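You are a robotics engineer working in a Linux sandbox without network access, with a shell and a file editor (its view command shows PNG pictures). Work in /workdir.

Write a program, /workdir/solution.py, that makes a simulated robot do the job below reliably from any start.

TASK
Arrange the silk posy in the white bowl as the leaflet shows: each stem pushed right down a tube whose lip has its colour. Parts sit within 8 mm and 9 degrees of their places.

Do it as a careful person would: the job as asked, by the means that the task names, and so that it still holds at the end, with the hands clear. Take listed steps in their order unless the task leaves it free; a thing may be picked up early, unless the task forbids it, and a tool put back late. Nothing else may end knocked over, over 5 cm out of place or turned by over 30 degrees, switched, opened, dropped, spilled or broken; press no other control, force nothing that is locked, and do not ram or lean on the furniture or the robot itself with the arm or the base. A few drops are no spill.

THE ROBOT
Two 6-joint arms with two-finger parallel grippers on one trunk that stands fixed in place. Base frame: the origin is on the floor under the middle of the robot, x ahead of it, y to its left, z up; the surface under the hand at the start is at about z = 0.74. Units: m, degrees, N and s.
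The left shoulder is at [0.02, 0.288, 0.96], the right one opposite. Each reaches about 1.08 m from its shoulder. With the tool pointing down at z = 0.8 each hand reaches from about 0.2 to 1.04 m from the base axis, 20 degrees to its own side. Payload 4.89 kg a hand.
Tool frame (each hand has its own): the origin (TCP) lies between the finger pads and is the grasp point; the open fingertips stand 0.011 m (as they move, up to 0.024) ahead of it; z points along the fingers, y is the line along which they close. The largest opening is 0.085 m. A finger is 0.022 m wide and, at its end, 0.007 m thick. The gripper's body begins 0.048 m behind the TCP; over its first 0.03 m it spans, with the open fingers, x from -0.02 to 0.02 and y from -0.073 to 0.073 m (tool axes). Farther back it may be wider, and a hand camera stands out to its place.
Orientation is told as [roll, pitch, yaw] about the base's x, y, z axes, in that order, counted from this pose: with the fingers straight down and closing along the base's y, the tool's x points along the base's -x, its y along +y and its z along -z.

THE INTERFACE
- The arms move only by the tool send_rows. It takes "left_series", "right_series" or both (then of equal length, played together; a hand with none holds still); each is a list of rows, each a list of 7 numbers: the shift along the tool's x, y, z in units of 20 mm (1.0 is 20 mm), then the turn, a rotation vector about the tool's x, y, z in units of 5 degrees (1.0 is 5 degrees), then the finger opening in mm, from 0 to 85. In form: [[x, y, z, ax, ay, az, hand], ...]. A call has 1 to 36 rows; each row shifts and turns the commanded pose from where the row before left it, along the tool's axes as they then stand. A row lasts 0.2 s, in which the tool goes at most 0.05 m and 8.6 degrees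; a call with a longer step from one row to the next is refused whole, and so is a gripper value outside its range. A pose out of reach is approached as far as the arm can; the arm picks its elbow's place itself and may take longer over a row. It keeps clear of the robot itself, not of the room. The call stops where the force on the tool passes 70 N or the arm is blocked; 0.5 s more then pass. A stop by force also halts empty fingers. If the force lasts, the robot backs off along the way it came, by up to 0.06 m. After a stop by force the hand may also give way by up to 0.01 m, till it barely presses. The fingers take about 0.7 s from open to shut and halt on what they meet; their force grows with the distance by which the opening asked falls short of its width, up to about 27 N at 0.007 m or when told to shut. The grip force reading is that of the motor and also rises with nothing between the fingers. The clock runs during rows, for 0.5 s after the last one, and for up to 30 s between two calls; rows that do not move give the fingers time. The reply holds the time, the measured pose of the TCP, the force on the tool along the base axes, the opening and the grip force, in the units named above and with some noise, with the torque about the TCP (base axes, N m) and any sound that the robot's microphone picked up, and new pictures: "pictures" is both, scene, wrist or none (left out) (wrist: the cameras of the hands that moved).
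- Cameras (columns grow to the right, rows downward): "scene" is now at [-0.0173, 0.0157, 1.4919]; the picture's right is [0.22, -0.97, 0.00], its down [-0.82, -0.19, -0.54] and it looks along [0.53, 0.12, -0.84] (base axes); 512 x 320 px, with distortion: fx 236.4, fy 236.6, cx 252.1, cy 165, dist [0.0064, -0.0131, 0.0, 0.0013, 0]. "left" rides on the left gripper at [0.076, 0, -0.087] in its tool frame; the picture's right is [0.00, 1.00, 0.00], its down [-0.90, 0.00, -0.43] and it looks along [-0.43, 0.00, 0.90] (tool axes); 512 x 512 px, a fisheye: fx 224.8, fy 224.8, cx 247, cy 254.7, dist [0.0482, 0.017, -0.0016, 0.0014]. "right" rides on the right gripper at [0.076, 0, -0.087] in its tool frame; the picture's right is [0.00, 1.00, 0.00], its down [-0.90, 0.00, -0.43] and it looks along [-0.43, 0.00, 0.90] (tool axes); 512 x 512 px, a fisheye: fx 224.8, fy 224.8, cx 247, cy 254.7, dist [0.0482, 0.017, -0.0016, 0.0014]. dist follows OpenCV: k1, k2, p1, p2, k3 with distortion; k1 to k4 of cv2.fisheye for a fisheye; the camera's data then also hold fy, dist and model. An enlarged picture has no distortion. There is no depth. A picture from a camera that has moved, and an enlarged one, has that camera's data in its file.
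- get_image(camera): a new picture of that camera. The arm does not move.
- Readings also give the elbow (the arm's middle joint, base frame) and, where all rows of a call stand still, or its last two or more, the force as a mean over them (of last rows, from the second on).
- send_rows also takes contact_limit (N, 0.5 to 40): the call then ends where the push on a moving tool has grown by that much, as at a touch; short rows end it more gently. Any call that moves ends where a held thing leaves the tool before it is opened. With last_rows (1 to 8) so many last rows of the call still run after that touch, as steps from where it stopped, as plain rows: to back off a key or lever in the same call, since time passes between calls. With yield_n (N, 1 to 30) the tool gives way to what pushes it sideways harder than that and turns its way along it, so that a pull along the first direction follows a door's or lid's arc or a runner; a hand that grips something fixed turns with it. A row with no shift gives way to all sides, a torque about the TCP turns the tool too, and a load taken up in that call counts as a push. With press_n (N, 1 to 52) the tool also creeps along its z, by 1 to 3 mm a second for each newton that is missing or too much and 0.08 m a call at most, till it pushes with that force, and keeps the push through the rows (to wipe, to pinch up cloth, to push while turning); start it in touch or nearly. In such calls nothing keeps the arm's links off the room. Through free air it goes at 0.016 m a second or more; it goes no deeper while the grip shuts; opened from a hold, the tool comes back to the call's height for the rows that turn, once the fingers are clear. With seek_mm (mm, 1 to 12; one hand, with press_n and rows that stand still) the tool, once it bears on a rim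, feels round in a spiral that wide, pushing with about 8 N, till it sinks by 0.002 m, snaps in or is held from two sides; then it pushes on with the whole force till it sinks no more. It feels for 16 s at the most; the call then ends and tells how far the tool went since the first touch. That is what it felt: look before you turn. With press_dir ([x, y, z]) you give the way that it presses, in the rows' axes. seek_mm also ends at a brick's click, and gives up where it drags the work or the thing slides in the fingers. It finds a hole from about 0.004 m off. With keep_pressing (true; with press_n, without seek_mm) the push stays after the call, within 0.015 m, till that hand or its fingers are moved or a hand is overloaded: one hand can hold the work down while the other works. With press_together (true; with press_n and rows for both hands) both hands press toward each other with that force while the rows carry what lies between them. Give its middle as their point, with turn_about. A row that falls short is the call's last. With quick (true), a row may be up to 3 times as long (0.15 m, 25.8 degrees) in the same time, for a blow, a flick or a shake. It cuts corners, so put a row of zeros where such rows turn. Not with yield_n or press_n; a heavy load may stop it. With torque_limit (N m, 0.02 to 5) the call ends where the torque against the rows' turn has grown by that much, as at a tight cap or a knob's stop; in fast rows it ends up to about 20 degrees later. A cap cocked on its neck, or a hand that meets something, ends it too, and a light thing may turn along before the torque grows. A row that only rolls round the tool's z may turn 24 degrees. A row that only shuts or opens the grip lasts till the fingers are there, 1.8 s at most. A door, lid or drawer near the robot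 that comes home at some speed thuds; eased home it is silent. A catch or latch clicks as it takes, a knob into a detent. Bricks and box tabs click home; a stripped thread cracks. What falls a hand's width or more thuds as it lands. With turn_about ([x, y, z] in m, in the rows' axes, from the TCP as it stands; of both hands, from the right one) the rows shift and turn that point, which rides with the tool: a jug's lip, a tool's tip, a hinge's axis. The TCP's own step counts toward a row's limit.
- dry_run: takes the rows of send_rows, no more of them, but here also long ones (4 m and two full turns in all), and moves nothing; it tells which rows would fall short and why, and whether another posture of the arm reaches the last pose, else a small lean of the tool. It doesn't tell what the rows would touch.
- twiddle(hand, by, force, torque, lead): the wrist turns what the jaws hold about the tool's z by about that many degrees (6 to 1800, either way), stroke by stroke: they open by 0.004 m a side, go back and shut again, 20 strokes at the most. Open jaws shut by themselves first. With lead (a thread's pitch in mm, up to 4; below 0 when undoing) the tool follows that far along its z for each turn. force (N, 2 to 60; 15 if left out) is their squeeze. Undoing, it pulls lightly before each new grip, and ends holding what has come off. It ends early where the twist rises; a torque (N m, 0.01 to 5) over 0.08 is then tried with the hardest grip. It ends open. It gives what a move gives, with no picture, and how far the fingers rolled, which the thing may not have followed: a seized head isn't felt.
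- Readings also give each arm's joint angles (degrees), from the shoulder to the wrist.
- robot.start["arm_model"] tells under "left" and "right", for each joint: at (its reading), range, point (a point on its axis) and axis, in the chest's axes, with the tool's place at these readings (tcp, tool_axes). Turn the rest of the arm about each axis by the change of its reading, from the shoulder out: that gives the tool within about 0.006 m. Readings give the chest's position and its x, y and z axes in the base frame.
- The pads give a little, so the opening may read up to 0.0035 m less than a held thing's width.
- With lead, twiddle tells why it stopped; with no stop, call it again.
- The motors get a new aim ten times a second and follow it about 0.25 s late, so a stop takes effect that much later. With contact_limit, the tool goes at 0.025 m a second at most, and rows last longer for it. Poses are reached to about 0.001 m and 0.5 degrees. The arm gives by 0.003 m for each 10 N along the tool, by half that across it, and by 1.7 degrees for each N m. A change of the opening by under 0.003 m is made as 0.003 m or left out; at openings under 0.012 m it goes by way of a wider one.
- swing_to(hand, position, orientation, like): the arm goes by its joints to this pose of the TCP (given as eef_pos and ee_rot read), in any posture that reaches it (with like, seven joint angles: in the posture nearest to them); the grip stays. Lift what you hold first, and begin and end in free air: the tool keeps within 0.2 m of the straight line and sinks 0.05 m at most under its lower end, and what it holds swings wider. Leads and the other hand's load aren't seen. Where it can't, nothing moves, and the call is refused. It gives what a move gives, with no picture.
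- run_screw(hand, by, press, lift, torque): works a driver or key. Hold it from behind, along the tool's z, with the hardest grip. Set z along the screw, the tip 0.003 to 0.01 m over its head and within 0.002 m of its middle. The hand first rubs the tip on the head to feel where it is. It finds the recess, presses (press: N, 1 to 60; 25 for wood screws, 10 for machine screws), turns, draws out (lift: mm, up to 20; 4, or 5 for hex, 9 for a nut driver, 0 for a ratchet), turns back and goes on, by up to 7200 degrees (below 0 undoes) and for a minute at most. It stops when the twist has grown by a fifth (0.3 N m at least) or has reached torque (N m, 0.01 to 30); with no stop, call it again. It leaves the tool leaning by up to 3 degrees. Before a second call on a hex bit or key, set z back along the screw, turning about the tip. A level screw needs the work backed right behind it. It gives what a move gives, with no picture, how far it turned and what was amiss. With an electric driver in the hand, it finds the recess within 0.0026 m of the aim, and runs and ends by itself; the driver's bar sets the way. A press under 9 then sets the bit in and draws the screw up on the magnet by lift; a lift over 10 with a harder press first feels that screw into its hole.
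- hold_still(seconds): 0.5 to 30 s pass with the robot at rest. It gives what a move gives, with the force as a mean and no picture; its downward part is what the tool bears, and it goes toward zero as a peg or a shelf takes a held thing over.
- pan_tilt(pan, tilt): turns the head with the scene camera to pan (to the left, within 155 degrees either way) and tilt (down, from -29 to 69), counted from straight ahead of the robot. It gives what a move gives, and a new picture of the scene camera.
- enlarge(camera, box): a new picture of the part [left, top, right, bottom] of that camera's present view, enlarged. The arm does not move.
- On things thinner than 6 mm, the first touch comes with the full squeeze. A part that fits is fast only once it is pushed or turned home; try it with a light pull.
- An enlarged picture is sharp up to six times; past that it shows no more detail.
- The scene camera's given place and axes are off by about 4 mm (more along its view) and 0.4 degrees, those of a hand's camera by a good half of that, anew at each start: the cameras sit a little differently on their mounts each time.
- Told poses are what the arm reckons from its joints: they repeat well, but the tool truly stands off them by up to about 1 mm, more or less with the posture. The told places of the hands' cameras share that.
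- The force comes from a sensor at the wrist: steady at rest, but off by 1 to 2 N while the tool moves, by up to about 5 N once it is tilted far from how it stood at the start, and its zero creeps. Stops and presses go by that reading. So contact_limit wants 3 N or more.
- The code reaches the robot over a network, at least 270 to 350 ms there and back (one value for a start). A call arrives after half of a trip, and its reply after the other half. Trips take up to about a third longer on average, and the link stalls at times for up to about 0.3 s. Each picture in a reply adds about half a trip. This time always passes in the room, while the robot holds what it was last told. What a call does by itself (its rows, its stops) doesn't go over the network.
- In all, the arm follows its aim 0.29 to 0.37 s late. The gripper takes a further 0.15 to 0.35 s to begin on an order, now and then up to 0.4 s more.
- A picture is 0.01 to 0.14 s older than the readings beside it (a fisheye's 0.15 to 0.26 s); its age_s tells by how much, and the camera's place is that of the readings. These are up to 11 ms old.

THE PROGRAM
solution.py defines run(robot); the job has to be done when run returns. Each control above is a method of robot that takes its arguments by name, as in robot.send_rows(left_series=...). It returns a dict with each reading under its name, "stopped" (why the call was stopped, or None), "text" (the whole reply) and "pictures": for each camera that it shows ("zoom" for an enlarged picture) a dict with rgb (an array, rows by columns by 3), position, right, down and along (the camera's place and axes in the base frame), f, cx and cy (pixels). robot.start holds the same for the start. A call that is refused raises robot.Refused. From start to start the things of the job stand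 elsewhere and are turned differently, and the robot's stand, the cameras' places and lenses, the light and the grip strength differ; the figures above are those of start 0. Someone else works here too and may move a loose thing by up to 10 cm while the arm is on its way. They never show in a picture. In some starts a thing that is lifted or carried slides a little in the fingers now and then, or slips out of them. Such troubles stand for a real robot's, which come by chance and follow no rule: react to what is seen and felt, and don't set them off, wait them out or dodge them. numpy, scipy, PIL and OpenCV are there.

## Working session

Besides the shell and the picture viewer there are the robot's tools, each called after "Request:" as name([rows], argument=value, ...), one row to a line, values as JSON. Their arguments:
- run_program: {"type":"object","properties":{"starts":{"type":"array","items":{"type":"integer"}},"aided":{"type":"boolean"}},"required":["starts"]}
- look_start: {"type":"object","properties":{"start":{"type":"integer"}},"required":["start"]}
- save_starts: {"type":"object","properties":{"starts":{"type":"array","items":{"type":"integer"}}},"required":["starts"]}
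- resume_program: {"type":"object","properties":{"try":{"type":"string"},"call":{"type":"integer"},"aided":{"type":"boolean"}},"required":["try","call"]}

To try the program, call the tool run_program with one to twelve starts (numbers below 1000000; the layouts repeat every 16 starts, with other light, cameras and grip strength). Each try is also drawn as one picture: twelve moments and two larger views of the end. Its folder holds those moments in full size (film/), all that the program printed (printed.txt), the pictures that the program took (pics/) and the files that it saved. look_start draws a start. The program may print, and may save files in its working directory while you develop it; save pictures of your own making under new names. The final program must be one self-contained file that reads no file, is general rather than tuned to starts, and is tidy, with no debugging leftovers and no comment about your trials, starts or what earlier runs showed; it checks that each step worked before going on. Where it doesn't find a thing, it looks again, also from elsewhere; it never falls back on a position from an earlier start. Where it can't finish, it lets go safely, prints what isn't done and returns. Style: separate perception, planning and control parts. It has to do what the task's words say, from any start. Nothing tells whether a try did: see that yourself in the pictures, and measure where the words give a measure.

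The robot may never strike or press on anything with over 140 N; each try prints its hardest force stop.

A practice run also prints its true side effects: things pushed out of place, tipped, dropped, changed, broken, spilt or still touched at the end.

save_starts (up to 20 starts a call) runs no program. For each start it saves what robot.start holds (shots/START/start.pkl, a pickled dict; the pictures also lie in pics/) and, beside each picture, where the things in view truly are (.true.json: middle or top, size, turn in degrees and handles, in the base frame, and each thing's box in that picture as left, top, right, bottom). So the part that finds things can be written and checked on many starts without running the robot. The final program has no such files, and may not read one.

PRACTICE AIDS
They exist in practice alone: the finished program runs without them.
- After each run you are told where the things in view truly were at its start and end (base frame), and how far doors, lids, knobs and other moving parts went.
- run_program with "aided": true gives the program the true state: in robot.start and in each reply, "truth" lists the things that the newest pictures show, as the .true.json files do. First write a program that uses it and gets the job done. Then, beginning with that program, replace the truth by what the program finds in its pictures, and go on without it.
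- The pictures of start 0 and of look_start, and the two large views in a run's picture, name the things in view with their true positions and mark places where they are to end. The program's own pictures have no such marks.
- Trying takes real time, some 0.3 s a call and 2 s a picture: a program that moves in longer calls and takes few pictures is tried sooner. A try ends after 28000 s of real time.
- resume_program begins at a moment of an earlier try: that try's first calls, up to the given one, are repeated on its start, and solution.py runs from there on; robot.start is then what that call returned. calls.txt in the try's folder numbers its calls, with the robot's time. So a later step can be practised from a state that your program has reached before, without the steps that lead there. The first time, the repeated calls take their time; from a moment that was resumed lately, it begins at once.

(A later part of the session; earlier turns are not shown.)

```bash
cd /workdir; ls; wc -l src/*.py; cat src/a_common.py
```

```text
all.sh
base.py
build.py
data
depths.py
dev.py
e1.py
e2.py
e3.py
e4.py
ed.py
ev.py
exp1.py
exp2.py
exp3.py
exp4.py
exp5.py
fitbowl.py
fitbowl2.py
grips.py
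hist.py
hook.py
mkx.py
mock.py
mont.py
o1.txt
o2.txt
pics
q.py
runs
shots
solution.py
src
src_v1
src_v2
src_v3
src_v4
start0
t.py
t10.py
t11.py
t12.py
t13.py
t14.py
t15.py
t16.py
t17.py
t18.py
t19.py
t2.py
t20.py
t21.py
t3.py
t4.py
t5.py
t6.py
t7.py
t8.py
t9.py
v
x1.py
x2.py
x3.py
x4.py
x5.py
xbase.py
  253 src/a_common.py
  512 src/b_vision.py
  576 src/c_planning.py
  470 src/d_control.py
 1811 total
"""Arranges the silk posy in the white bowl, in the order of the leaflet.

Perception finds the bowl, the blocks, the leaflet and the stems in pictures of
the two hand cameras. Planning chooses grips, a hand-over and paths that keep
clear of all these. Control moves the arms and checks every step.

Lengths are in metres and angles in degrees, in the robot's base frame.
"""
from contextlib import contextmanager, suppress
from dataclasses import dataclass, field, replace
from functools import cache
from itertools import cycle, product

import cv2
import numpy as np
from scipy import ndimage
from scipy.optimize import least_squares
from scipy.spatial.transform import Rotation

# =============================================================================
# Geometry, and the shapes of the things
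# =============================================================================

X, Y, UP = np.eye(3)
TABLE = 0.74
RANDOM = np.random.default_rng(0)


def length(v):
    return np.linalg.norm(v, axis=-1)


def dot(a, b):
    return np.sum(a * b, axis=-1)


def unit(v):
    v = np.asarray(v, float)
    return v / np.maximum(length(v), 1e-9)[..., None]


def heading(degrees):
    """The level unit vector at that bearing."""
    a = np.radians(degrees)
    return np.stack([np.cos(a), np.sin(a), np.zeros_like(a)], -1)


def turn(axis, degrees):
    return Rotation.from_rotvec(unit(axis) * np.radians(degrees)).as_matrix()


def frame(z, x):
    """The rotation with the given z axis whose x axis is nearest to x."""
    z = unit(z)
    y = unit(np.cross(z, x))
    return np.stack(np.broadcast_arrays(np.cross(y, z), y, z), -1)


def angle_between(a, b):
    return np.degrees(np.arccos(np.clip(dot(unit(a), unit(b)), -1, 1)))


def grid(*ranges):
    """All combinations of the given values, along the last axis."""
    return np.stack(np.meshgrid(*ranges, indexing="ij"), -1)


def pose(axes, place):
    """A pose is a 4 by 4 matrix. Most functions here also take whole stacks of them."""
    result = np.zeros(np.broadcast_shapes(np.shape(axes)[:-2], np.shape(place)[:-1]) + (4, 4))
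    result[..., :3, :3], result[..., :3, 3], result[..., 3, 3] = axes, place, 1
    return result


def carried(poses, points):
    """Points that are given in the poses' own axes, in the base frame."""
    return points @ np.swapaxes(poses[..., :3, :3], -1, -2) + poses[..., None, :3, 3]


def within(poses, points):
    """Points of the base frame, in the poses' own axes."""
    return (points - poses[..., None, :3, 3]) @ poses[..., :3, :3]


def shifted(poses, shift):
    return pose(poses[..., :3, :3], poses[..., :3, 3] + shift)


def backed(poses, distance):
    """The tool's poses drawn back along its fingers."""
    return shifted(poses, -distance * poses[..., :3, 2])


def tilt(poses):
    return angle_between(poses[..., :3, 2], -UP)


def box_distance(points, low, high):
    outside = np.maximum(low - points, points - high)
    return length(np.maximum(outside, 0)) + np.minimum(outside.max(-1), 0)


def hand_boxes(gap):
    """The lowest and highest corners of boxes round the hand's parts, in the tool's axes."""
    h = gap * 500
    finger = np.array([[[-11, h, 18.5], [11, h + 7, 24.5]],
                       [[-11, h, -12.5], [11, h + 12.5, 18.5]],
                       [[-15, h - 1, -31], [15, h + 30, -11.5]]])
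    body = [[[-22, -h - 45, -48], [22, h + 45, -31]],
            [[-24, -73, -95], [24, 73, -48]],
            [[-42, -42, -135], [42, 42, -90]],
            [[30, -20, -125], [100, 20, -75]],
            [[-61, -21, -126], [-28, 21, -75]]]
    return np.concatenate([finger, np.sort(finger * [1, -1, 1], 1), body]) / 1000


@dataclass(frozen=True)
class Kind:
    """A kind of stem. Places along it count from the tip of its stick."""
    name: str
    count: int
    length: float
    bare: float      # length of the bare stick
    head: float      # place of the middle of the head
    width: float     # of the head
    colour: str      # of the head
    lip: str         # colour of the lips of its tubes
    ring: tuple      # those lips in the bowl: radius, height, outward lean, bearing
    slant: float     # between the stem and the fingers that put it in

    @property
    def span(self):
        """The length of the head."""
        return self.length - self.bare


LEAF = Kind("leaf sprig", 4, 0.122, 0.063, 0.095, 0.036, "green", "lime", (0.062, 0.8118, 36, 0), 64)
LAVENDER = Kind("lavender stem", 4, 0.119, 0.068, 0.095, 0.015, "purple", "purple", (0.0714, 0.8117, 36, 45), 38)
CREAM = Kind("cream rose", 4, 0.125, 0.083, 0.111, 0.040, "cream", "cream", (0.0447, 0.8154, 24, 45), 28)
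PINK = Kind("pink rose", 4, 0.145, 0.103, 0.131, 0.040, "pink", "pink", (0.026, 0.8169, 15.5, 0), 20)
RED = Kind("red rose", 1, 0.162, 0.118, 0.147, 0.044, "red", "red", (0.0, 0.8179, 0, 0), 12)
KINDS = (LEAF, LAVENDER, CREAM, PINK, RED)  # in the order of the leaflet
TUBES = [(kind, 90 * i) for kind in KINDS for i in range(kind.count)]

STICK_RADIUS = 0.0023
TUBE_DEPTH = 0.030
LIP_RADIUS, LIP_HEIGHT = 0.0076, 0.0045
BOWL_RADIUS, BOWL_RIM = 0.081, 0.791
BLOCK_HALF, BLOCK_TOP, HOLE_BOTTOM = 0.091, 0.7745, 0.748
LEAFLET_WIDTH, LEAFLET_TOP = 0.427, 1.005
LEAFLET_FACE = unit([-0.866, 0, 0.5])  # the normal of its slanted front, in its own axes


@dataclass(eq=False)
class Stem:
    kind: Kind
    tip: np.ndarray
    axis: np.ndarray  # from the tip to the head
    score: float = 1.0

    def at(self, place):
        return self.tip + np.multiply.outer(place, self.axis)

    @property
    def head(self):
        return self.at(self.kind.head)

    @property
    def ends(self):
        return self.at(np.array([0, self.kind.length]))

    @property
    def is_upright(self):
        return self.axis[2] > 0.9

    def moved(self, by):
        """The stem after the motion that a pose stands for."""
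        return replace(self, tip=carried(by, self.tip[None])[0], axis=by[:3, :3] @ self.axis)

    def spheres(self):
        """Centres and radii of spheres that fill the stem's shape."""
        kind = self.kind
        if kind is LEAF:
            head = [(0.070, 0.007), (0.082, 0.014), (0.095, 0.018), (0.106, 0.017)]
        elif kind is LAVENDER:
            head = [(place, 0.0078) for place in np.linspace(0.077, 0.112, 6)]
        else:
            head = [(kind.bare + 0.004, 0.004), (kind.bare + 0.011, 0.008), (kind.head - 0.002, kind.width / 2)]
        places, radii = np.array([(place, STICK_RADIUS) for place in np.arange(0.002, kind.bare, 0.004)] + head).T
        return self.at(places), radii


def spheres_of(stems):
    parts = [stem.spheres() for stem in stems] + [(np.zeros((0, 3)), np.zeros(0))]
    return tuple(np.concatenate(part) for part in zip(*parts))


@dataclass
class Placed:
    """Where a thing stands on the table, and how it is turned."""
    x: float
    y: float
    yaw: float

    @property
    def centre(self):
        return np.array([self.x, self.y, TABLE])

    def local(self, points):
        return (points - self.centre) @ turn(UP, self.yaw)


class Bowl(Placed):
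    def tube(self, index):
        """The middle of the top of a tube's lip, and the tube's upward axis."""
        kind, step = TUBES[index]
        radius, height, lean, bearing = kind.ring
        out, lean = heading(self.yaw + bearing + step), np.radians(lean)
        return self.centre + out * radius + UP * (height - TABLE), out * np.sin(lean) + UP * np.cos(lean)

    def lips(self):
        return np.array([top - axis * LIP_HEIGHT / 2 for top, axis in map(self.tube, range(len(TUBES)))])

    def seated(self, index):
        """The stem as it stands when it is right down that tube."""
        lip, axis = self.tube(index)
        return Stem(TUBES[index][0], lip - axis * TUBE_DEPTH, axis)


@dataclass
class Scene:
    """All that is known about the table."""
    bowl: Bowl = None
    leaflet: Placed = None  # the middle of its lower front edge
    blocks: list = field(default_factory=list)
    loose: list = field(default_factory=list)  # stems that are not yet in the bowl
    filled: set = field(default_factory=set)   # tubes that hold their stem
    table: np.ndarray = None                   # the cells of the table top
    clutter: np.ndarray = None                 # places where other things stand on it
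    given_up: set = field(default_factory=set)  # kinds whose tubes cannot all be filled

    def posy(self, tubes=()):
        """The stems in the bowl, once those tubes are filled as well."""
        return [self.bowl.seated(index) for index in sorted(self.filled.union(tubes))]

    def is_at_block(self, point, margin):
        return any(np.abs(block.local(point)[:2]).max() < BLOCK_HALF + margin for block in self.blocks)

    def free_tubes(self, kind):
        return [index for index, tube in enumerate(TUBES) if tube[0] is kind and index not in self.filled]

    def next_kind(self):
        return next((kind for kind in KINDS if self.free_tubes(kind) and kind not in self.given_up), None)
```

```bash
cd /workdir; cat src/d_control.py | head -420
```

```text
# =============================================================================
# Control
# =============================================================================

PATIENCE = 8  # after so many setbacks in a row, a kind of stem is given up


class Trouble(Exception):
    """A step has not gone as planned."""


class Arm:
    """One arm with its hand and its camera."""

    def __init__(self, robot, side):
        self.robot, self.side, self.camera = robot, side, Camera()
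        self.kinematics = Kinematics(robot.start["arm_model"][side], np.array(robot.start["chest position"]))
        self.lens = {key: robot.start["pictures"][side][key] for key in ("f", "cx", "cy")}
        self.rest = pose(frame(-UP, -X), [0.42, 0.62 if side == "left" else -0.5, 1.08])
        self.mate = None    # the other arm
        self.asked = WIDE   # the opening that the fingers are told
        self.held = None    # the stem in the hand, in the tool's axes
        self.read(robot.start)

    def read(self, reply):
        turned = Rotation.from_euler("xyz", reply[self.side + "_ee_rot"], degrees=True).as_matrix()
        self.pose = pose(turned @ frame(-UP, -X), np.array(reply[self.side + "_eef_pos"]))
        self.opening, self.force = reply[self.side + "_finger_gap"], np.array(reply[self.side + "_contact_force"])

    @property
    def gap(self):
        return round(self.asked or self.opening, 3)

    @property
    def load(self):
        """The held stem in the base frame."""
        return self.held.moved(self.pose)

    def distance_to(self, goal):
        return length(goal[:3, 3] - self.pose[:3, 3])

    def send(self, rows, **options):
        """Plays the rows, and tells whether they were stopped."""
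        rows = [[*map(float, row), 1000.0 * self.asked] for row in rows]
        for start in range(0, len(rows), 36):
            try:
                reply = self.robot.send_rows(**{self.side + "_series": rows[start:start + 36]}, **options)
            except self.robot.Refused as refusal:
                raise Trouble(f"a move of the {self.side} hand was refused: {refusal}") from refusal
            self.read(reply)
            if reply["stopped"]:
                return True
        return False

    def follow(self, poses, **options):
        steps = np.linalg.inv(poses[:-1]) @ poses[1:]
        rows = np.hstack([steps[:, :3, 3] / 0.02, Rotation.from_matrix(steps[:, :3, :3]).as_rotvec(degrees=True) / 5])
        stopped = self.send([*rows, np.zeros(6)], **options)
        if self.held and stopped:
            self.send(np.zeros((2, 6)))
        if self.held and self.opening < 0.002:
            name, self.held = self.held.kind.name, None
            raise Trouble(f"the {name} has slipped out of the {self.side} hand")
        return stopped

    def move(self, goal, stride=0.04):
        """Goes straight to the goal through free air."""
        for _ in range(2):
            if self.follow(self.kinematics.between(self.pose, goal, stride)):
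                break
            if self.distance_to(goal) < 0.004:
                return
        self.kinematics.failures.append(goal)
        raise Trouble(f"the {self.side} hand has not reached its goal")

    def touches(self, goal, stride=0.004, force=5):
        """Goes straight towards the goal, and tells whether something has stopped it."""
        return self.follow(self.kinematics.between(self.pose, goal, stride), contact_limit=force)

    def feel_round(self, direction):
        """Presses that way and feels round, till what the hand holds sinks into a hole."""
        along = [*map(float, direction @ self.pose[:3, :3])]
        self.send(np.zeros((3, 6)), press_n=5, press_dir=along, seek_mm=4)

    def weigh(self):
        """The downward force on the hand at rest."""
        self.read(self.robot.hold_still(seconds=0.5))
        return -self.force[2]

    def set_fingers(self, gap):
        self.asked = min(gap, WIDE)
        self.send(np.zeros((3, 6)))

    def let_go(self, gap):
        self.held = None
        self.set_fingers(gap)

    def picture(self, points):
        """An enlarged picture of the part of the camera's view that holds the points."""
        rays = unit(within(self.pose, points) - CAMERA_PLACE) @ CAMERA_AXES
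        pixels = unit(rays[:, :2]) * np.arccos(rays[:, 2:]) * self.lens["f"] + [self.lens["cx"], self.lens["cy"]]
        half = np.clip(np.ptp(pixels, axis=0).max() / 2 + 8, 60, 130)
        middle = np.clip((pixels.min(0) + pixels.max(0)) / 2, half + 1, 511 - half)
        box = [int(edge) for edge in (*(middle - half), *(middle + half))]
        return self.robot.enlarge(camera=self.side, box=box)["pictures"]["zoom"]


def around(points, margin):
    """The points together with a margin to all sides."""
    return (np.atleast_2d(points)[:, None] + margin * np.vstack([np.eye(3), -np.eye(3)])).reshape(-1, 3)


class Florist:
    """Does the job, stem by stem."""

    def __init__(self, robot):
        self.arms = left, right = Arm(robot, "left"), Arm(robot, "right")
        left.mate, right.mate = right, left
        self.scene, self.calibrated = Scene(), False
        self.standpoints = cycle([(0, 0, 0), (-0.03, 0.06, 20), (0.02, -0.06, -20)])

    # ----- getting about -----

    def obstacles(self, arm, but=None):
        stems = self.scene.posy() + [stem for stem in self.scene.loose if stem is not but]
        return Obstacles(self.scene, stems + ([arm.mate.load] if arm.mate.held else []), body_of(arm.mate, arm.mate.pose))

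    def travel(self, arm, goal, gap=None):
        """Goes to the goal round all that is known. From a tight spot an empty hand first draws back."""
        obstacles = self.obstacles(arm)
        if not arm.held and obstacles.room_for_hand(arm.pose, gap or arm.gap) < 0.003:
            arm.touches(backed(arm.pose, APPROACH), 0.01)
        arm.asked = gap or arm.asked
        way = plan_way(arm, goal, obstacles)
        if way is None:
            raise Trouble(f"there is no free way for the {arm.side} hand")
        for corner in way:
            arm.move(corner)

    def park(self, arm):
        if arm.distance_to(arm.rest) > 0.01:
            self.travel(arm, arm.rest)

    # ----- looking -----

    def look(self, arm, points):
        view = View(arm.picture(points), arm.camera)
        for each in self.arms:
            view.cover_with_hand(each.pose, each.opening)
        view.cover_with_heads(self.scene.posy())
        return view

    def look_from(self, arm, viewpoints, points):
        """Views of the points from those of the viewpoints that the arm gets to."""
        views = []
        for viewpoint in viewpoints:
            with suppress(Trouble):
                self.travel(arm, viewpoint, WIDE)
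                views.append(self.look(arm, points))
        return views

    def look_closely(self, arm, stem):
        self.park(arm.mate)
        return self.look_from(arm, plan_looks(arm, stem, self.obstacles(arm, but=stem)), around(stem.ends, 0.035))

    def survey(self):
        """Views of the whole table from above, each time from somewhat different places."""
        views, (ahead, aside, yaw) = [], next(self.standpoints)
        for arm, rows in zip(self.arms, ((0.62, 0.44, 0.26), (-0.28, -0.1, 0.08))):
            self.park(arm.mate)
            pictures = []
            for x, y in [(0.42, y) for y in rows] + [(0.62, y) for y in rows[::-1]]:
                below, forward = np.array([x + ahead, y + aside, TABLE]), heading(yaw)
                self.travel(arm, pose(frame(-UP, -forward), below + forward * CAMERA_PLACE[0] + 0.32 * UP), WIDE)
                pictures.append(arm.picture(below + np.outer([-0.19, 0.22], forward)))
            if not arm.camera.cast.any():
                arm.camera.cast = colour_cast(pictures)
            views += [View(picture, arm.camera) for picture in pictures]
        return views

    def calibrate(self):
        """Learns how the cameras sit on the hands, from the lips of the empty bowl."""
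        views, middle = [], self.scene.bowl.centre + 0.07 * UP
        for arm, side in zip(self.arms[::-1], (-1, 1)):
            self.park(arm.mate)
            for yaw, pitch, distance in ((0, 0, 0.26), (-100 * side, 0, 0.19), (70 * side, 0, 0.19), (0, -20, 0.19)):
                axes = turn(UP, yaw) @ turn(Y, pitch) @ frame(-UP, -X)
                goal = pose(axes, middle - axes @ (distance * unit([-0.2, 0, 1]) + CAMERA_PLACE))
                if arm.kinematics.slack(goal) > 0 and self.obstacles(arm).room_for_arm(arm, goal, WIDE) > 0.015:
                    views += self.look_from(arm, [goal], around(middle, 0.085))
        bowl = calibrate(views, [arm.camera for arm in self.arms], self.scene.bowl)
        if bowl is None:
            raise Trouble("the lips in the bowl do not show")
        self.scene.bowl, self.calibrated = bowl, True

    def take_stock(self):
        """Finds everything on the table anew."""
        scene, views = self.scene, self.survey()
        rough = search_bowl(views)
        if scene.bowl:
            rough.yaw += 90 * round((scene.bowl.yaw - rough.yaw) / 90)
        scene.bowl, scene.leaflet = rough, find_leaflet(views)
        if not self.calibrated:
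            self.calibrate()
        for view in views:
            view.remount()
            view.cover_with_heads(scene.posy())
        scene.bowl = refine_bowl(views, scene.bowl) or scene.bowl
        scene.table, scene.leaflet, scene.blocks = find_table(views), find_leaflet(views), find_blocks(views)
        scene.clutter = find_clutter(views, scene)
        found = find_stems(views, scene, ndimage.binary_dilation(scene.table, iterations=12))
        scene.loose = [stem for kind in KINDS
                       for stem in [s for s in found if s.kind is kind][:len(scene.free_tubes(kind))]]

    def inspect(self, arm, stem):
        """Measures a loose stem and its neighbours from close by."""
        views = self.look_closely(arm, stem)
        for each in self.scene.loose:
            if each is stem or sum(view.shows(each.at(np.array([0, each.kind.head]))).all() for view in views) >= 2:
                seen = measure_stem(views, each, self.scene) if len(views) >= 2 else None
                if seen:
                    each.tip, each.axis = seen.tip, seen.axis
                elif each is stem:
                    raise Trouble(f"the {stem.kind.name} is no longer where it was")

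    def measure_hold(self, holder):
        """Measures with both cameras how the stem sits in the holder's hand."""
        stem = holder.load
        views = [self.look(arm, around(stem.at(np.array([0, stem.kind.head])), 0.02)) for arm in self.arms]
        seen = measure_held(views, stem)
        if seen is None:
            raise Trouble(f"the {stem.kind.name} does not show in the {holder.side} hand")
        holder.held = seen.moved(np.linalg.inv(holder.pose))

    def review(self, arm, tubes, views):
        """Takes those tubes off the filled ones whose stems show neither in the views nor on a closer look."""
        for tube in sorted(tubes):
            stem = self.scene.bowl.seated(tube)
            if not is_seated(views, stem) and not is_seated(self.look_closely(arm, stem), stem):
                self.scene.filled.remove(tube)
        if not self.scene.filled >= tubes:
            raise Trouble("a stem does not stand in its tube")

    def review_posy(self):
        arm = min(self.arms, key=lambda arm: length(self.scene.bowl.centre - arm.kinematics.base))
        self.park(arm.mate)
        views = self.look_from(arm, plan_round(arm, self.scene), around(self.scene.bowl.centre + 0.14 * UP, 0.13))
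        self.scene.bowl = refine_bowl(views, self.scene.bowl) or self.scene.bowl
        self.review(arm, set(self.scene.filled), views)

    # ----- handling a stem -----

    def choose_grip(self):
        """The next grip, planned on a close look at its stem."""
        scene, inspected = self.scene, []
        while grip := plan_job(self.arms, scene):
            if grip.stem in inspected:
                return grip
            with self.attempt(grip):
                self.inspect(grip.arm, grip.stem)
            inspected.append(grip.stem)
            closer = plan_grip(grip.arm, grip.stem, scene, [stem for stem in scene.loose if stem is not grip.stem])
            if closer and closer.cost < min(grip.cost + 2, AWKWARD):
                return closer
        raise Trouble(f"no {scene.next_kind().name} is to be had")

    @contextmanager
    def attempt(self, grip):
        """Keeps a grip in mind if it leads to trouble, so that another one is preferred next time."""
        try:
            yield
        except Trouble:
            grip.arm.kinematics.failures.append(grip.pose)
            raise

    def reach(self, grip):
        """Brings the hand near to a grip, from where it comes straight on."""
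        self.travel(grip.arm, backed(grip.pose, APPROACH), grip.gap)
        grip.arm.move(backed(grip.pose, 0.045))

    def grip(self, grip):
        """Comes on and closes the hand on a stem. False, with the hand drawn back, if it has not got it."""
        arm = grip.arm
        if not arm.touches(grip.pose) or arm.distance_to(grip.pose) < 0.003:
            held = grip.stem.moved(np.linalg.inv(arm.pose))
            arm.set_fingers(0)
            if (0.45 if is_by_head(held) else 0.8) * width_held(held) < arm.opening < width_held(held) + 0.004:
                arm.held = held
                return True
            arm.set_fingers(max(grip.gap, arm.opening + 0.006))
        arm.move(backed(grip.pose, APPROACH), 0.015)
        return False

    def pick(self, grip):
        """Takes a loose stem up. One that sticks, and would take its block along, is put back."""
        arm, name = grip.arm, grip.stem.kind.name
        self.reach(grip)
        tare = arm.weigh()
        if not self.grip(grip):
            raise Trouble(f"the {arm.side} hand has not got the {name}")
        if arm.touches(shifted(grip.pose, grip.away * 0.03), force=12) or arm.weigh() > tare + 2.5:
            arm.touches(grip.pose, force=12)
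            arm.let_go(grip.gap)
            arm.move(backed(arm.pose, APPROACH), 0.015)
            raise Trouble(f"the {name} does not come free")
        self.scene.loose.remove(grip.stem)
        arm.move(shifted(grip.pose, grip.away * LIFT), 0.025)

    def drag(self, grip):
        """Pinches a head lengthwise and drags it clear along the table."""
        arm, stem = grip.arm, grip.stem
        self.reach(grip)
        if arrived := not arm.touches(grip.pose) or arm.distance_to(grip.pose) < 0.003:
            arm.set_fingers(stem.kind.span - 0.014)
            arm.touches(shifted(grip.pose, grip.away * DRAG + 0.004 * UP), force=12)
            stem.tip = stem.tip + grip.away * DRAG / 2
            arm.set_fingers(grip.gap)
        arm.move(backed(arm.pose, APPROACH), 0.015)
        if not arrived:
            raise Trouble(f"the {arm.side} hand has not got to the {stem.kind.name}")

    def show(self, holder):
        """Brings the hands together and measures the hold."""
        self.park(holder.mate)
        meeting = plan_meeting(holder, self.scene)
        if meeting is None:
            raise Trouble("there is no room for the hands to meet")
        self.travel(holder, meeting[0])
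        self.travel(holder.mate, meeting[1], WIDE)
        self.measure_hold(holder)

    def hand_over(self, giver):
        """Has the other hand take the stem by its head, and returns the arm that holds it then."""
        grip = plan_take(giver, self.scene)
        if grip is None:
            return giver
        self.reach(grip)
        if not self.grip(grip):
            return giver
        giver.let_go(0.022)
        giver.move(backed(giver.pose, 0.09), 0.02)
        giver.set_fingers(WIDE)
        self.measure_hold(grip.arm)
        return grip.arm

    def insert(self, arm):
        """Pushes the held stem right down a tube and lets go. False if it is still in the hand."""
        scene = self.scene
        self.park(arm.mate)
        plan = plan_insertion(arm, arm.held, scene)
        if plan is None:
            raise Trouble(f"the {arm.side} hand cannot bring the {arm.held.kind.name} to a tube")
        tube, roll = plan

        def at_depth(depth):
            seated = scene.bowl.seated(tube)
            return shifted(tool_poses(arm.held, seated, np.array([roll]))[0], seated.axis * (TUBE_DEPTH - depth))

        above = shifted(at_depth(-HOVER), 0.04 * UP)
        self.travel(arm, above)
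        view = self.look(arm, around(scene.bowl.centre + 0.07 * UP, 0.07))
        view.cover_with_heads([arm.load])
        bowl = refine_bowl([view], scene.bowl)
        if bowl is None:
            raise Trouble("the bowl is no longer where it was")
        scene.bowl = bowl
        if arm.touches(at_depth(-HOVER), 0.005) or not self.push_home(arm, at_depth, tube):
            arm.move(at_depth(-HOVER), 0.004)
            arm.move(above, 0.015)
            return False
        arm.let_go(arm.opening + RELEASE)
        scene.filled.add(tube)
        arm.move(backed(arm.pose, APPROACH), 0.01)
        self.review(arm, {tube}, [self.look(arm, around(scene.bowl.seated(tube).ends, 0.03))])
        return True

    def push_home(self, arm, at_depth, tube):
        """Pushes the stem into the tube below it, and tells whether it has met the tube's bottom."""
        seated = self.scene.bowl.seated(tube)

        def short_by():
            return (arm.load.tip - seated.tip) @ seated.axis

        arm.move(at_depth(-0.005), 0.003)
        touched = (arm.touches(at_depth(TUBE_DEPTH - 0.006), 0.002, 7)
                   or arm.touches(at_depth(TUBE_DEPTH + 0.007), 0.001, 5))
        if touched and 0.004 < short_by() < TUBE_DEPTH + 0.004:
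            arm.feel_round(-seated.axis)
        return touched and -0.0035 < short_by() < 0.004

    def put_down(self, arm):
        """Lays the held stem on a free place of the table."""
        self.park(arm.mate)
        goal = plan_put_down(arm, self.scene)
        if goal is None:
            raise Trouble(f"there is no free place for the {arm.held.kind.name}")
        self.travel(arm, shifted(goal, UP * APPROACH))
        arm.touches(goal, force=4)
        self.scene.loose.append(arm.load)
        arm.let_go(arm.opening + RELEASE)
        arm.move(backed(arm.pose, APPROACH), 0.015)

    def place_next(self):
        """Puts one more stem into the bowl, or else lays one down where it is easier to take."""
        grip = self.choose_grip()
        arm, kind = grip.arm, grip.stem.kind
        with self.attempt(grip):
            self.park(arm.mate)
            if grip.drags:
                return self.drag(grip)
            self.pick(grip)
            for _ in range(4):
                if kind is not self.scene.next_kind() or not is_of_use(arm.held):
                    return self.put_down(arm)
                self.show(arm)
                if kind is not LEAF and not is_ready(arm.held):
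                    arm = self.hand_over(arm)
                if is_ready(arm.held) and self.insert(arm):
```

```bash
cd /workdir; sed -n 420,480p src/d_control.py; cat src/b_vision.py | head -330
```

```text
                if is_ready(arm.held) and self.insert(arm):
                    return None
            raise Trouble(f"the {kind.name} does not go into its tube")

    # ----- the whole job -----

    def free_hands(self):
        for arm in self.arms:
            if arm.held:
                self.put_down(arm)

    def arrange(self):
        """Fills the tubes, as far as it can, and checks the posy. True if that check has come to its end."""
        scene, in_doubt, setbacks, most = self.scene, True, 0, 0
        while True:
            try:
                if in_doubt:
                    self.free_hands()
                    self.take_stock()
                    in_doubt = False
                if scene.next_kind() is None:
                    self.review_posy()
                    return True
                self.place_next()
            except Trouble as trouble:
                print(f"Looking again: {trouble}.")
                in_doubt = True
            setbacks = 0 if len(scene.filled) > most else setbacks + (1 if in_doubt else 0.5)
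            most = max(most, len(scene.filled))
            if setbacks >= PATIENCE:
                if scene.next_kind() is None or not self.calibrated:
                    return False
                scene.given_up.add(scene.next_kind())
                setbacks = 0

    def withdraw(self):
        """Lets go of what is still held and takes the hands away from the table."""
        for step in (self.free_hands, lambda: self.park(self.arms[0]), lambda: self.park(self.arms[1])):
            try:
                step()
            except Trouble as trouble:
                print(f"While withdrawing: {trouble}.")


def run(robot):
    florist = Florist(robot)
    checked = florist.arrange()
    florist.withdraw()
    missing = [f"{len(tubes)} x {kind.name}" for kind in KINDS if (tubes := florist.scene.free_tubes(kind))]
    missing += [] if checked else ["the last check of the posy"]
    print(f"Not done: {', '.join(missing)}." if missing else "The posy is arranged.")


# =============================================================================
# Perception
# =============================================================================

WOOD = np.array([0.28, -0.32])  # log red/green and log blue/green of the table in white light


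def ramp(x, zero, one):
    return np.clip((x - zero) / (one - zero), 0, 1)


@dataclass
class Camera:
    """What has been learnt about one hand camera: its colour cast and its mounting error."""
    cast: np.ndarray = field(default_factory=lambda: np.zeros(2))
    shift: np.ndarray = field(default_factory=lambda: np.zeros(3))
    twist: np.ndarray = field(default_factory=lambda: np.zeros(3))


class View:
    """An enlarged picture, as maps that tell how well each pixel fits each colour."""

    def __init__(self, picture, camera):
        self.camera = camera
        self.told_place = np.array(picture["position"], float)
        self.told_axes = np.array([picture[k] for k in ("right", "down", "along")], float).T
        self.focal, self.middle = picture["f"], np.array([picture["cx"], picture["cy"]])
        self.remount()
        smooth = cv2.GaussianBlur(picture["rgb"].astype(np.float32), (0, 0), 0.8)
        red, light, blue = cv2.split(np.log(smooth + 4))
        a, b = red - light - float(camera.cast[0]), blue - light - float(camera.cast[1])
        unclipped = ramp(smooth.max(-1), 245, 225)
        crimson = ramp(a - 1.2 * b, 0.65, 0.95) * ramp(a, 0.6, 0.9) * ramp(b, -0.35, -0.15)
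        self.maps = dict(
            light=light, warm=a, cold=b, front=np.full_like(light, 2.0),
            green=ramp(-a - 0.35 * b, 0.04, 0.4) * unclipped,
            lime=ramp(-a, 0.2, 0.38),
            purple=ramp(np.minimum(b - 0.2, b - 0.8 * a), 0, 0.2),
            pink=ramp(a, 0.3, 0.42) * ramp(b, -0.03, 0.12) * ramp(b - 0.6 * a, 0.05, -0.05) * (1 - crimson),
            red=crimson,
            cream=ramp(a, 0.17, 0.12) * np.maximum(
                ramp(a, -0.03, 0.01) * ramp(b, -0.04, -0.08) * ramp(b, -0.36, -0.26), 1 - unclipped),
            white=ramp(np.hypot(a, b), 0.18, 0.09) * ramp(light - float(np.median(light)), -0.3, 0.1),
            wood=ramp(a, 0.12, 0.18) * ramp(a, 0.55, 0.45) * ramp(b, -0.08, -0.16))
        self.maps["stick"] = cv2.GaussianBlur(cv2.dilate(self.maps["green"], np.ones((5, 5))), (0, 0), 1.5)

    def remount(self):
        self.place = self.told_place + self.told_axes @ self.camera.shift
        self.axes = self.told_axes @ Rotation.from_rotvec(self.camera.twist).as_matrix()

    def project(self, points):
        local = (points - self.place) @ self.axes
        return local[..., :2] * (self.focal / np.maximum(local[..., 2:], 1e-3)) + self.middle

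    def shows(self, points, border=0):
        return np.all(np.abs(self.project(points) - 255.5) < 255.5 - border, -1)

    def sample(self, colour, points):
        """The map's value where the points appear; NaN outside the picture."""
        pixels = self.project(points).astype(np.float32).reshape(-1, 2)
        count = len(pixels)
        pixels = np.resize(pixels, (count // 512 + 1, 512, 2))
        values = cv2.remap(self.maps[colour], pixels, None, cv2.INTER_LINEAR, borderValue=np.nan)
        return values.ravel()[:count].reshape(points.shape[:-1])

    def depth(self, points):
        return (points - self.place) @ self.axes[:, 2]

    def cover(self, corners, depth):
        """Notes that what lies deeper than that is hidden inside the outline of those corners."""
        mask = np.zeros((512, 512), np.uint8)
        cv2.fillConvexPoly(mask, cv2.convexHull(np.round(self.project(corners)).astype(np.int32)), 1)
        np.minimum(self.maps["front"], depth, out=self.maps["front"], where=mask > 0)

    def cover_with_hand(self, tool, gap):
        for box in hand_boxes(gap):
            corners = carried(tool, grid(*box.T).reshape(-1, 3))
            if self.depth(corners).min() > 0.02:
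                self.cover(corners, self.depth(corners).min())

    def cover_with_heads(self, stems):
        around = heading(np.arange(0, 360, 30)) @ self.axes.T
        for centre, radius in zip(*spheres_of(stems)):
            if radius > 0.005 and self.depth(centre) > 0.04 and self.shows(centre, -60):
                self.cover(centre + around * (radius + 0.002), self.depth(centre) + 0.02)

    def is_covered(self, points):
        return self.sample("front", points) < self.depth(points)

    def level_with(self, points, height):
        """Where the lines of sight to the points cross that height."""
        rays = points - self.place
        return self.place + rays * ((height - self.place[2]) / np.minimum(rays[..., 2:], -1e-6))


def pooled(values, default=0.0):
    """The mean over the views that have a value."""
    values = np.asarray(values)
    seen = np.isfinite(values).sum(0)
    return np.where(seen > 0, np.nansum(values, 0) / np.maximum(seen, 1), default)


def evidence(views, colour, points, default=0.0):
    return pooled([view.sample(colour, points) for view in views], default)


def colour_cast(pictures):
    """The colour cast of the camera that took these pictures, from the wood of the table."""
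    views = [View(picture, Camera()) for picture in pictures]
    table = grid(np.arange(0.36, 0.72, 0.005), np.arange(-0.38, 0.68, 0.005), [TABLE])
    return np.array([np.nanmedian([view.sample(tint, table) for view in views]) for tint in ("warm", "cold")]) - WOOD


def maximise(score, start, spread, rounds=10, samples=150):
    """Cross-entropy search: the best parameters near the start, and their score."""
    mean, cover = np.array(start, float), np.diag(np.square(spread))
    for _ in range(rounds):
        trials = RANDOM.multivariate_normal(mean, cover, samples, method="cholesky")
        best = trials[np.argsort(-score(trials))[:samples // 8]]
        cover = 0.25 * cover + 0.75 * (best - mean).T @ (best - mean) / len(best)
        mean = best.mean(0)
    return mean, float(score(mean[None])[0])


def placed_points(poses, points):
    """The points (in a thing's own axes) for each row x, y, yaw of the poses."""
    along, across = heading(poses[:, 2])[:, None], heading(poses[:, 2] + 90)[:, None]
    origin = np.column_stack([poses[:, :2], np.zeros(len(poses))])[:, None]
    return origin + points[:, :1] * along + points[:, 1:2] * across + points[:, 2:] * UP


# ----- the bowl --------------------------------------------------------------

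def search_bowl(views):
    """The bowl's rough place, from its white rim round green foam and then from its lips."""
    step = 0.003
    cells = grid(np.arange(0.25, 0.9, step), np.arange(-0.45, 0.75, step), [BOWL_RIM])[:, :, 0]
    radius = length(grid(np.arange(-30, 31), np.arange(-30, 31))) * step
    rim, foam = np.abs(radius - 0.078) < 0.003, radius < 0.07
    fit = (cv2.filter2D(evidence(views, "white", cells), -1, rim / rim.sum())
           * cv2.filter2D(evidence(views, "green", cells), -1, foam / foam.sum()))
    x, y, _ = cells.reshape(-1, 3)[fit.argmax()]
    upright = Bowl(0, 0, 0)
    rings = {kind.lip: np.vstack([upright.tube(i)[0] + 0.005 * heading(np.arange(0, 360, 60))
                                  for i, (k, _) in enumerate(TUBES) if k is kind]) for kind in KINDS}

    def score(poses):
        return sum(evidence(views, lip, placed_points(poses, ring)).mean(1) for lip, ring in rings.items())

    near = np.arange(-0.009, 0.01, 0.003)
    poses = grid(x + near, y + near, np.arange(-45, 45, 3)).reshape(-1, 3)
    return Bowl(*maximise(score, poses[score(poses).argmax()], [0.002, 0.002, 2], 5, 80)[0])


def sight_lips(view, bowl):
    """For each lip that shows clearly: its tube, and the ray to its middle in the camera's axes."""
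    shifts = grid(*[np.arange(-0.005, 0.0051, 0.0005)] * 2).reshape(-1, 2)
    around = heading(np.arange(0, 360, 22.5))[:, :2]
    sightings = []
    for index, (kind, _) in enumerate(TUBES):
        top, axis = bowl.tube(index)
        middle = top - axis * LIP_HEIGHT / 2
        if not view.shows(middle, 15) or view.is_covered(middle):
            continue
        plane = frame(middle - view.place, view.axes[:, 0])[:, :2].T
        outward = around @ plane
        rise = (outward @ axis)[:, None]
        outline = middle + LIP_RADIUS * unit(outward - rise * axis) + np.sign(rise) * axis * LIP_HEIGHT / 2
        outline = outline + (shifts @ plane)[:, None]
        fit = np.nan_to_num(view.sample(kind.lip, outline - 0.001 * outward)
                            - view.sample(kind.lip, outline + 0.001 * outward)).mean(1)
        if fit.max() > 0.4:
            weight = np.maximum(fit - 0.75 * fit.max(), 0)
            seen = middle + weight @ shifts @ plane / weight.sum()
            sightings.append((view, index, unit((seen - view.place) @ view.axes)))
    return sightings


def lip_misses(sightings, bowl):
    """By how many millimetres each ray misses its lip."""
    middles = bowl.lips()
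    local = np.array([(middles[index] - view.place) @ view.axes for view, index, _ in sightings])
    return 1000 * np.cross(local, np.array([ray for _, _, ray in sightings]))


def refine_bowl(views, bowl):
    """The bowl fitted to the lips near where they are expected, or None if they are not there."""
    expected = np.array([bowl.x, bowl.y, bowl.yaw])

    def misses(values):
        return np.append(lip_misses(sightings, Bowl(*values)), 0.2 * (values - expected) * [1000, 1000, 1])

    for _ in range(2):
        sightings = [s for view in views for s in sight_lips(view, bowl)]
        if len(sightings) < 2:
            return None
        bowl = Bowl(*least_squares(misses, expected, x_scale=[0.001, 0.001, 1], loss="soft_l1", f_scale=0.3).x)
    agree = length(lip_misses(sightings, bowl)) < 1.2
    return bowl if agree.sum() >= 2 and agree.mean() >= 0.5 else None


def calibrate(views, cameras, bowl):
    """Finds the mounting errors of the cameras together with the bowl's place, which it returns."""
    likely = np.repeat([0.003, np.radians(0.3)], 3)

    def misses(values):
        for camera, error in zip(cameras, values[3:].reshape(-1, 6) * likely):
            camera.shift, camera.twist = error[:3], error[3:]
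        for view in views:
            view.remount()
        return np.concatenate([lip_misses(sightings, Bowl(*values[:3])).ravel(), 0.5 * values[3:]])

    values = np.concatenate([[bowl.x, bowl.y, bowl.yaw], np.zeros(6 * len(cameras))])
    for _ in range(3):
        sightings = [s for view in views for s in sight_lips(view, Bowl(*values[:3]))]
        if len(sightings) < len(TUBES):
            return None
        values = least_squares(misses, values, x_scale="jac", loss="soft_l1", f_scale=0.7).x
        misses(values)
    return Bowl(*values[:3])


# ----- the blocks and the leaflet --------------------------------------------

CELL = 0.004
CELLS = grid(np.arange(0.16, 0.96, CELL), np.arange(-0.56, 0.84, CELL), [TABLE])[:, :, 0]


def search_rectangles(image, half, count):
    """The poses of the rectangles of that size that stand out most brightly in an image over CELLS."""
    reach = np.arange(-60, 61) * CELL
    yaws, fits = np.arange(-45, 45, 3), []
    for yaw in yaws:
        edge = np.max(np.abs(grid(reach, reach) @ turn(UP, yaw)[:2, :2]) - half, -1)
        inside, outside = np.abs(edge + 0.007) < 0.005, np.abs(edge - 0.007) < 0.005
        fits.append(cv2.filter2D(image, -1, inside / inside.sum() - outside / outside.sum()))
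    fits, poses = np.array(fits), []
    for _ in range(count):
        k, i, j = np.unravel_index(fits.argmax(), fits.shape)
        poses.append(np.array([*CELLS[i, j, :2], yaws[k]]))
        fits[:, length(CELLS - CELLS[i, j]) < 2 * min(half)] = -np.inf
    return poses


def edge_fit(views, colour, poses, inside, outside):
    """For each pose, the share of an outline across which the colour's map steps down."""
    inside, outside = placed_points(poses, inside), placed_points(poses, outside)
    steps = [np.clip((view.sample(colour, inside) - view.sample(colour, outside)) / 0.3, -0.3, 1) for view in views]
    return pooled(steps).mean(1)


def block_fit(views, poses):
    side = grid([1.0], np.linspace(-0.9, 0.9, 12), [0.0]).reshape(-1, 3)
    square = np.vstack([side @ turn(UP, a) for a in (0, 90, 180, 270)])
    return edge_fit(views, "light", poses, *[square * (BLOCK_HALF + d) + UP * BLOCK_TOP for d in (-0.002, 0.002)])


def find_blocks(views):
    cells = CELLS + UP * (BLOCK_TOP - TABLE)
    image = evidence(views, "light", cells, 4.0)
    wood = ndimage.uniform_filter(evidence(views, "wood", cells), 45)
    blocks = []
    for pose in search_rectangles(image, (BLOCK_HALF, BLOCK_HALF), 8):
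        pose, fit = maximise(lambda poses: block_fit(views, poses), pose, [0.003, 0.003, 2], 8, 80)
        if fit > 0.65 and wood[cell_of(pose)] > 0.4:
            blocks.append(Placed(*pose))
    return blocks


def cell_of(points):
    index = np.round((points[..., :2] - CELLS[0, 0, :2]) / CELL).astype(int)
    return tuple(np.moveaxis(np.clip(index, 0, np.array(CELLS.shape[:2]) - 1), -1, 0))


def find_leaflet(views):
    slope = np.cross(Y, LEAFLET_FACE)

    def outline(inset):
        half = LEAFLET_WIDTH / 2 - inset
        foot = [slope * inset + Y * half * t for t in np.linspace(-0.98, 0.98, 20)]
        sides = [slope * t + Y * half * side for side in (-1, 1) for t in np.linspace(0.01, 0.08, 6)]
        return np.array(foot + sides) + UP * TABLE

    paper = evidence(views, "white", CELLS) * (CELLS[..., 0] > 0.5)
    pose = search_rectangles(paper, (0.06, LEAFLET_WIDTH / 2), 1)[0]
    pose[:2] -= 0.06 * heading(pose[2])[:2]
    for inset, spread in ((0.012, [0.02, 0.02, 4]), (0.004, [0.005, 0.008, 1])):
        inside, outside = outline(inset), outline(-inset)
        pose, fit = maximise(lambda poses: edge_fit(views, "white", poses, inside, outside), pose, spread)
    return Placed(*pose) if fit > 0.5 else None


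# ----- the stems -------------------------------------------------------------

def hidden(view, points, scene):
    """Whether something hides the points or, for points on the table, the bowl or the leaflet is behind them."""
    result = view.is_covered(points)
    if scene is None:
        return result
    result |= length((view.level_with(points, BOWL_RIM) - scene.bowl.centre)[..., :2]) < BOWL_RADIUS + 0.002
    if scene.leaflet:
        eye = scene.leaflet.local(view.place)
        rays = scene.leaflet.local(points) - eye
        hit = eye - rays * (eye @ LEAFLET_FACE / np.minimum(rays @ LEAFLET_FACE, -1e-6))[..., None]
        result |= (np.abs(hit[..., 1]) < LEAFLET_WIDTH / 2 + 0.003) & (hit[..., 2] > -0.002)
    low = points[..., 2] < BLOCK_TOP
    at_top = view.level_with(points[low], BLOCK_TOP)
    for block in scene.blocks:
        result[low] |= np.abs(block.local(at_top)[:, :2]).max(-1) < BLOCK_HALF
    return result


class Template:
    """Probes in and round a stem's image: each has a place on the stem and offsets across and along
    that image. The stick and its tip ought to be green, the head of its own colour, and the probes
    just outside of them not."""
    WEIGHTS = np.array([0.5, -0.45, 0.12, -0.12, 0.38, -0.2])
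    STICK_FIRST = WEIGHTS * [1, 1, 1, 1, 0.25, 0.25]
    UNSEEN = np.array([0.3, 0.3, 0.7, 0.1, 0.3, 0.3])
    HEAD = 4  # the group of the probes on the head

    def __init__(self, kind):
        def row(places, across=(0.0,)):
            return grid(places, across, [0.0]).reshape(-1, 3)

        def ring(radius, bearings):
            return np.column_stack([np.full(len(bearings), kind.head), radius * heading(bearings)[:, [1, 0]]])
```

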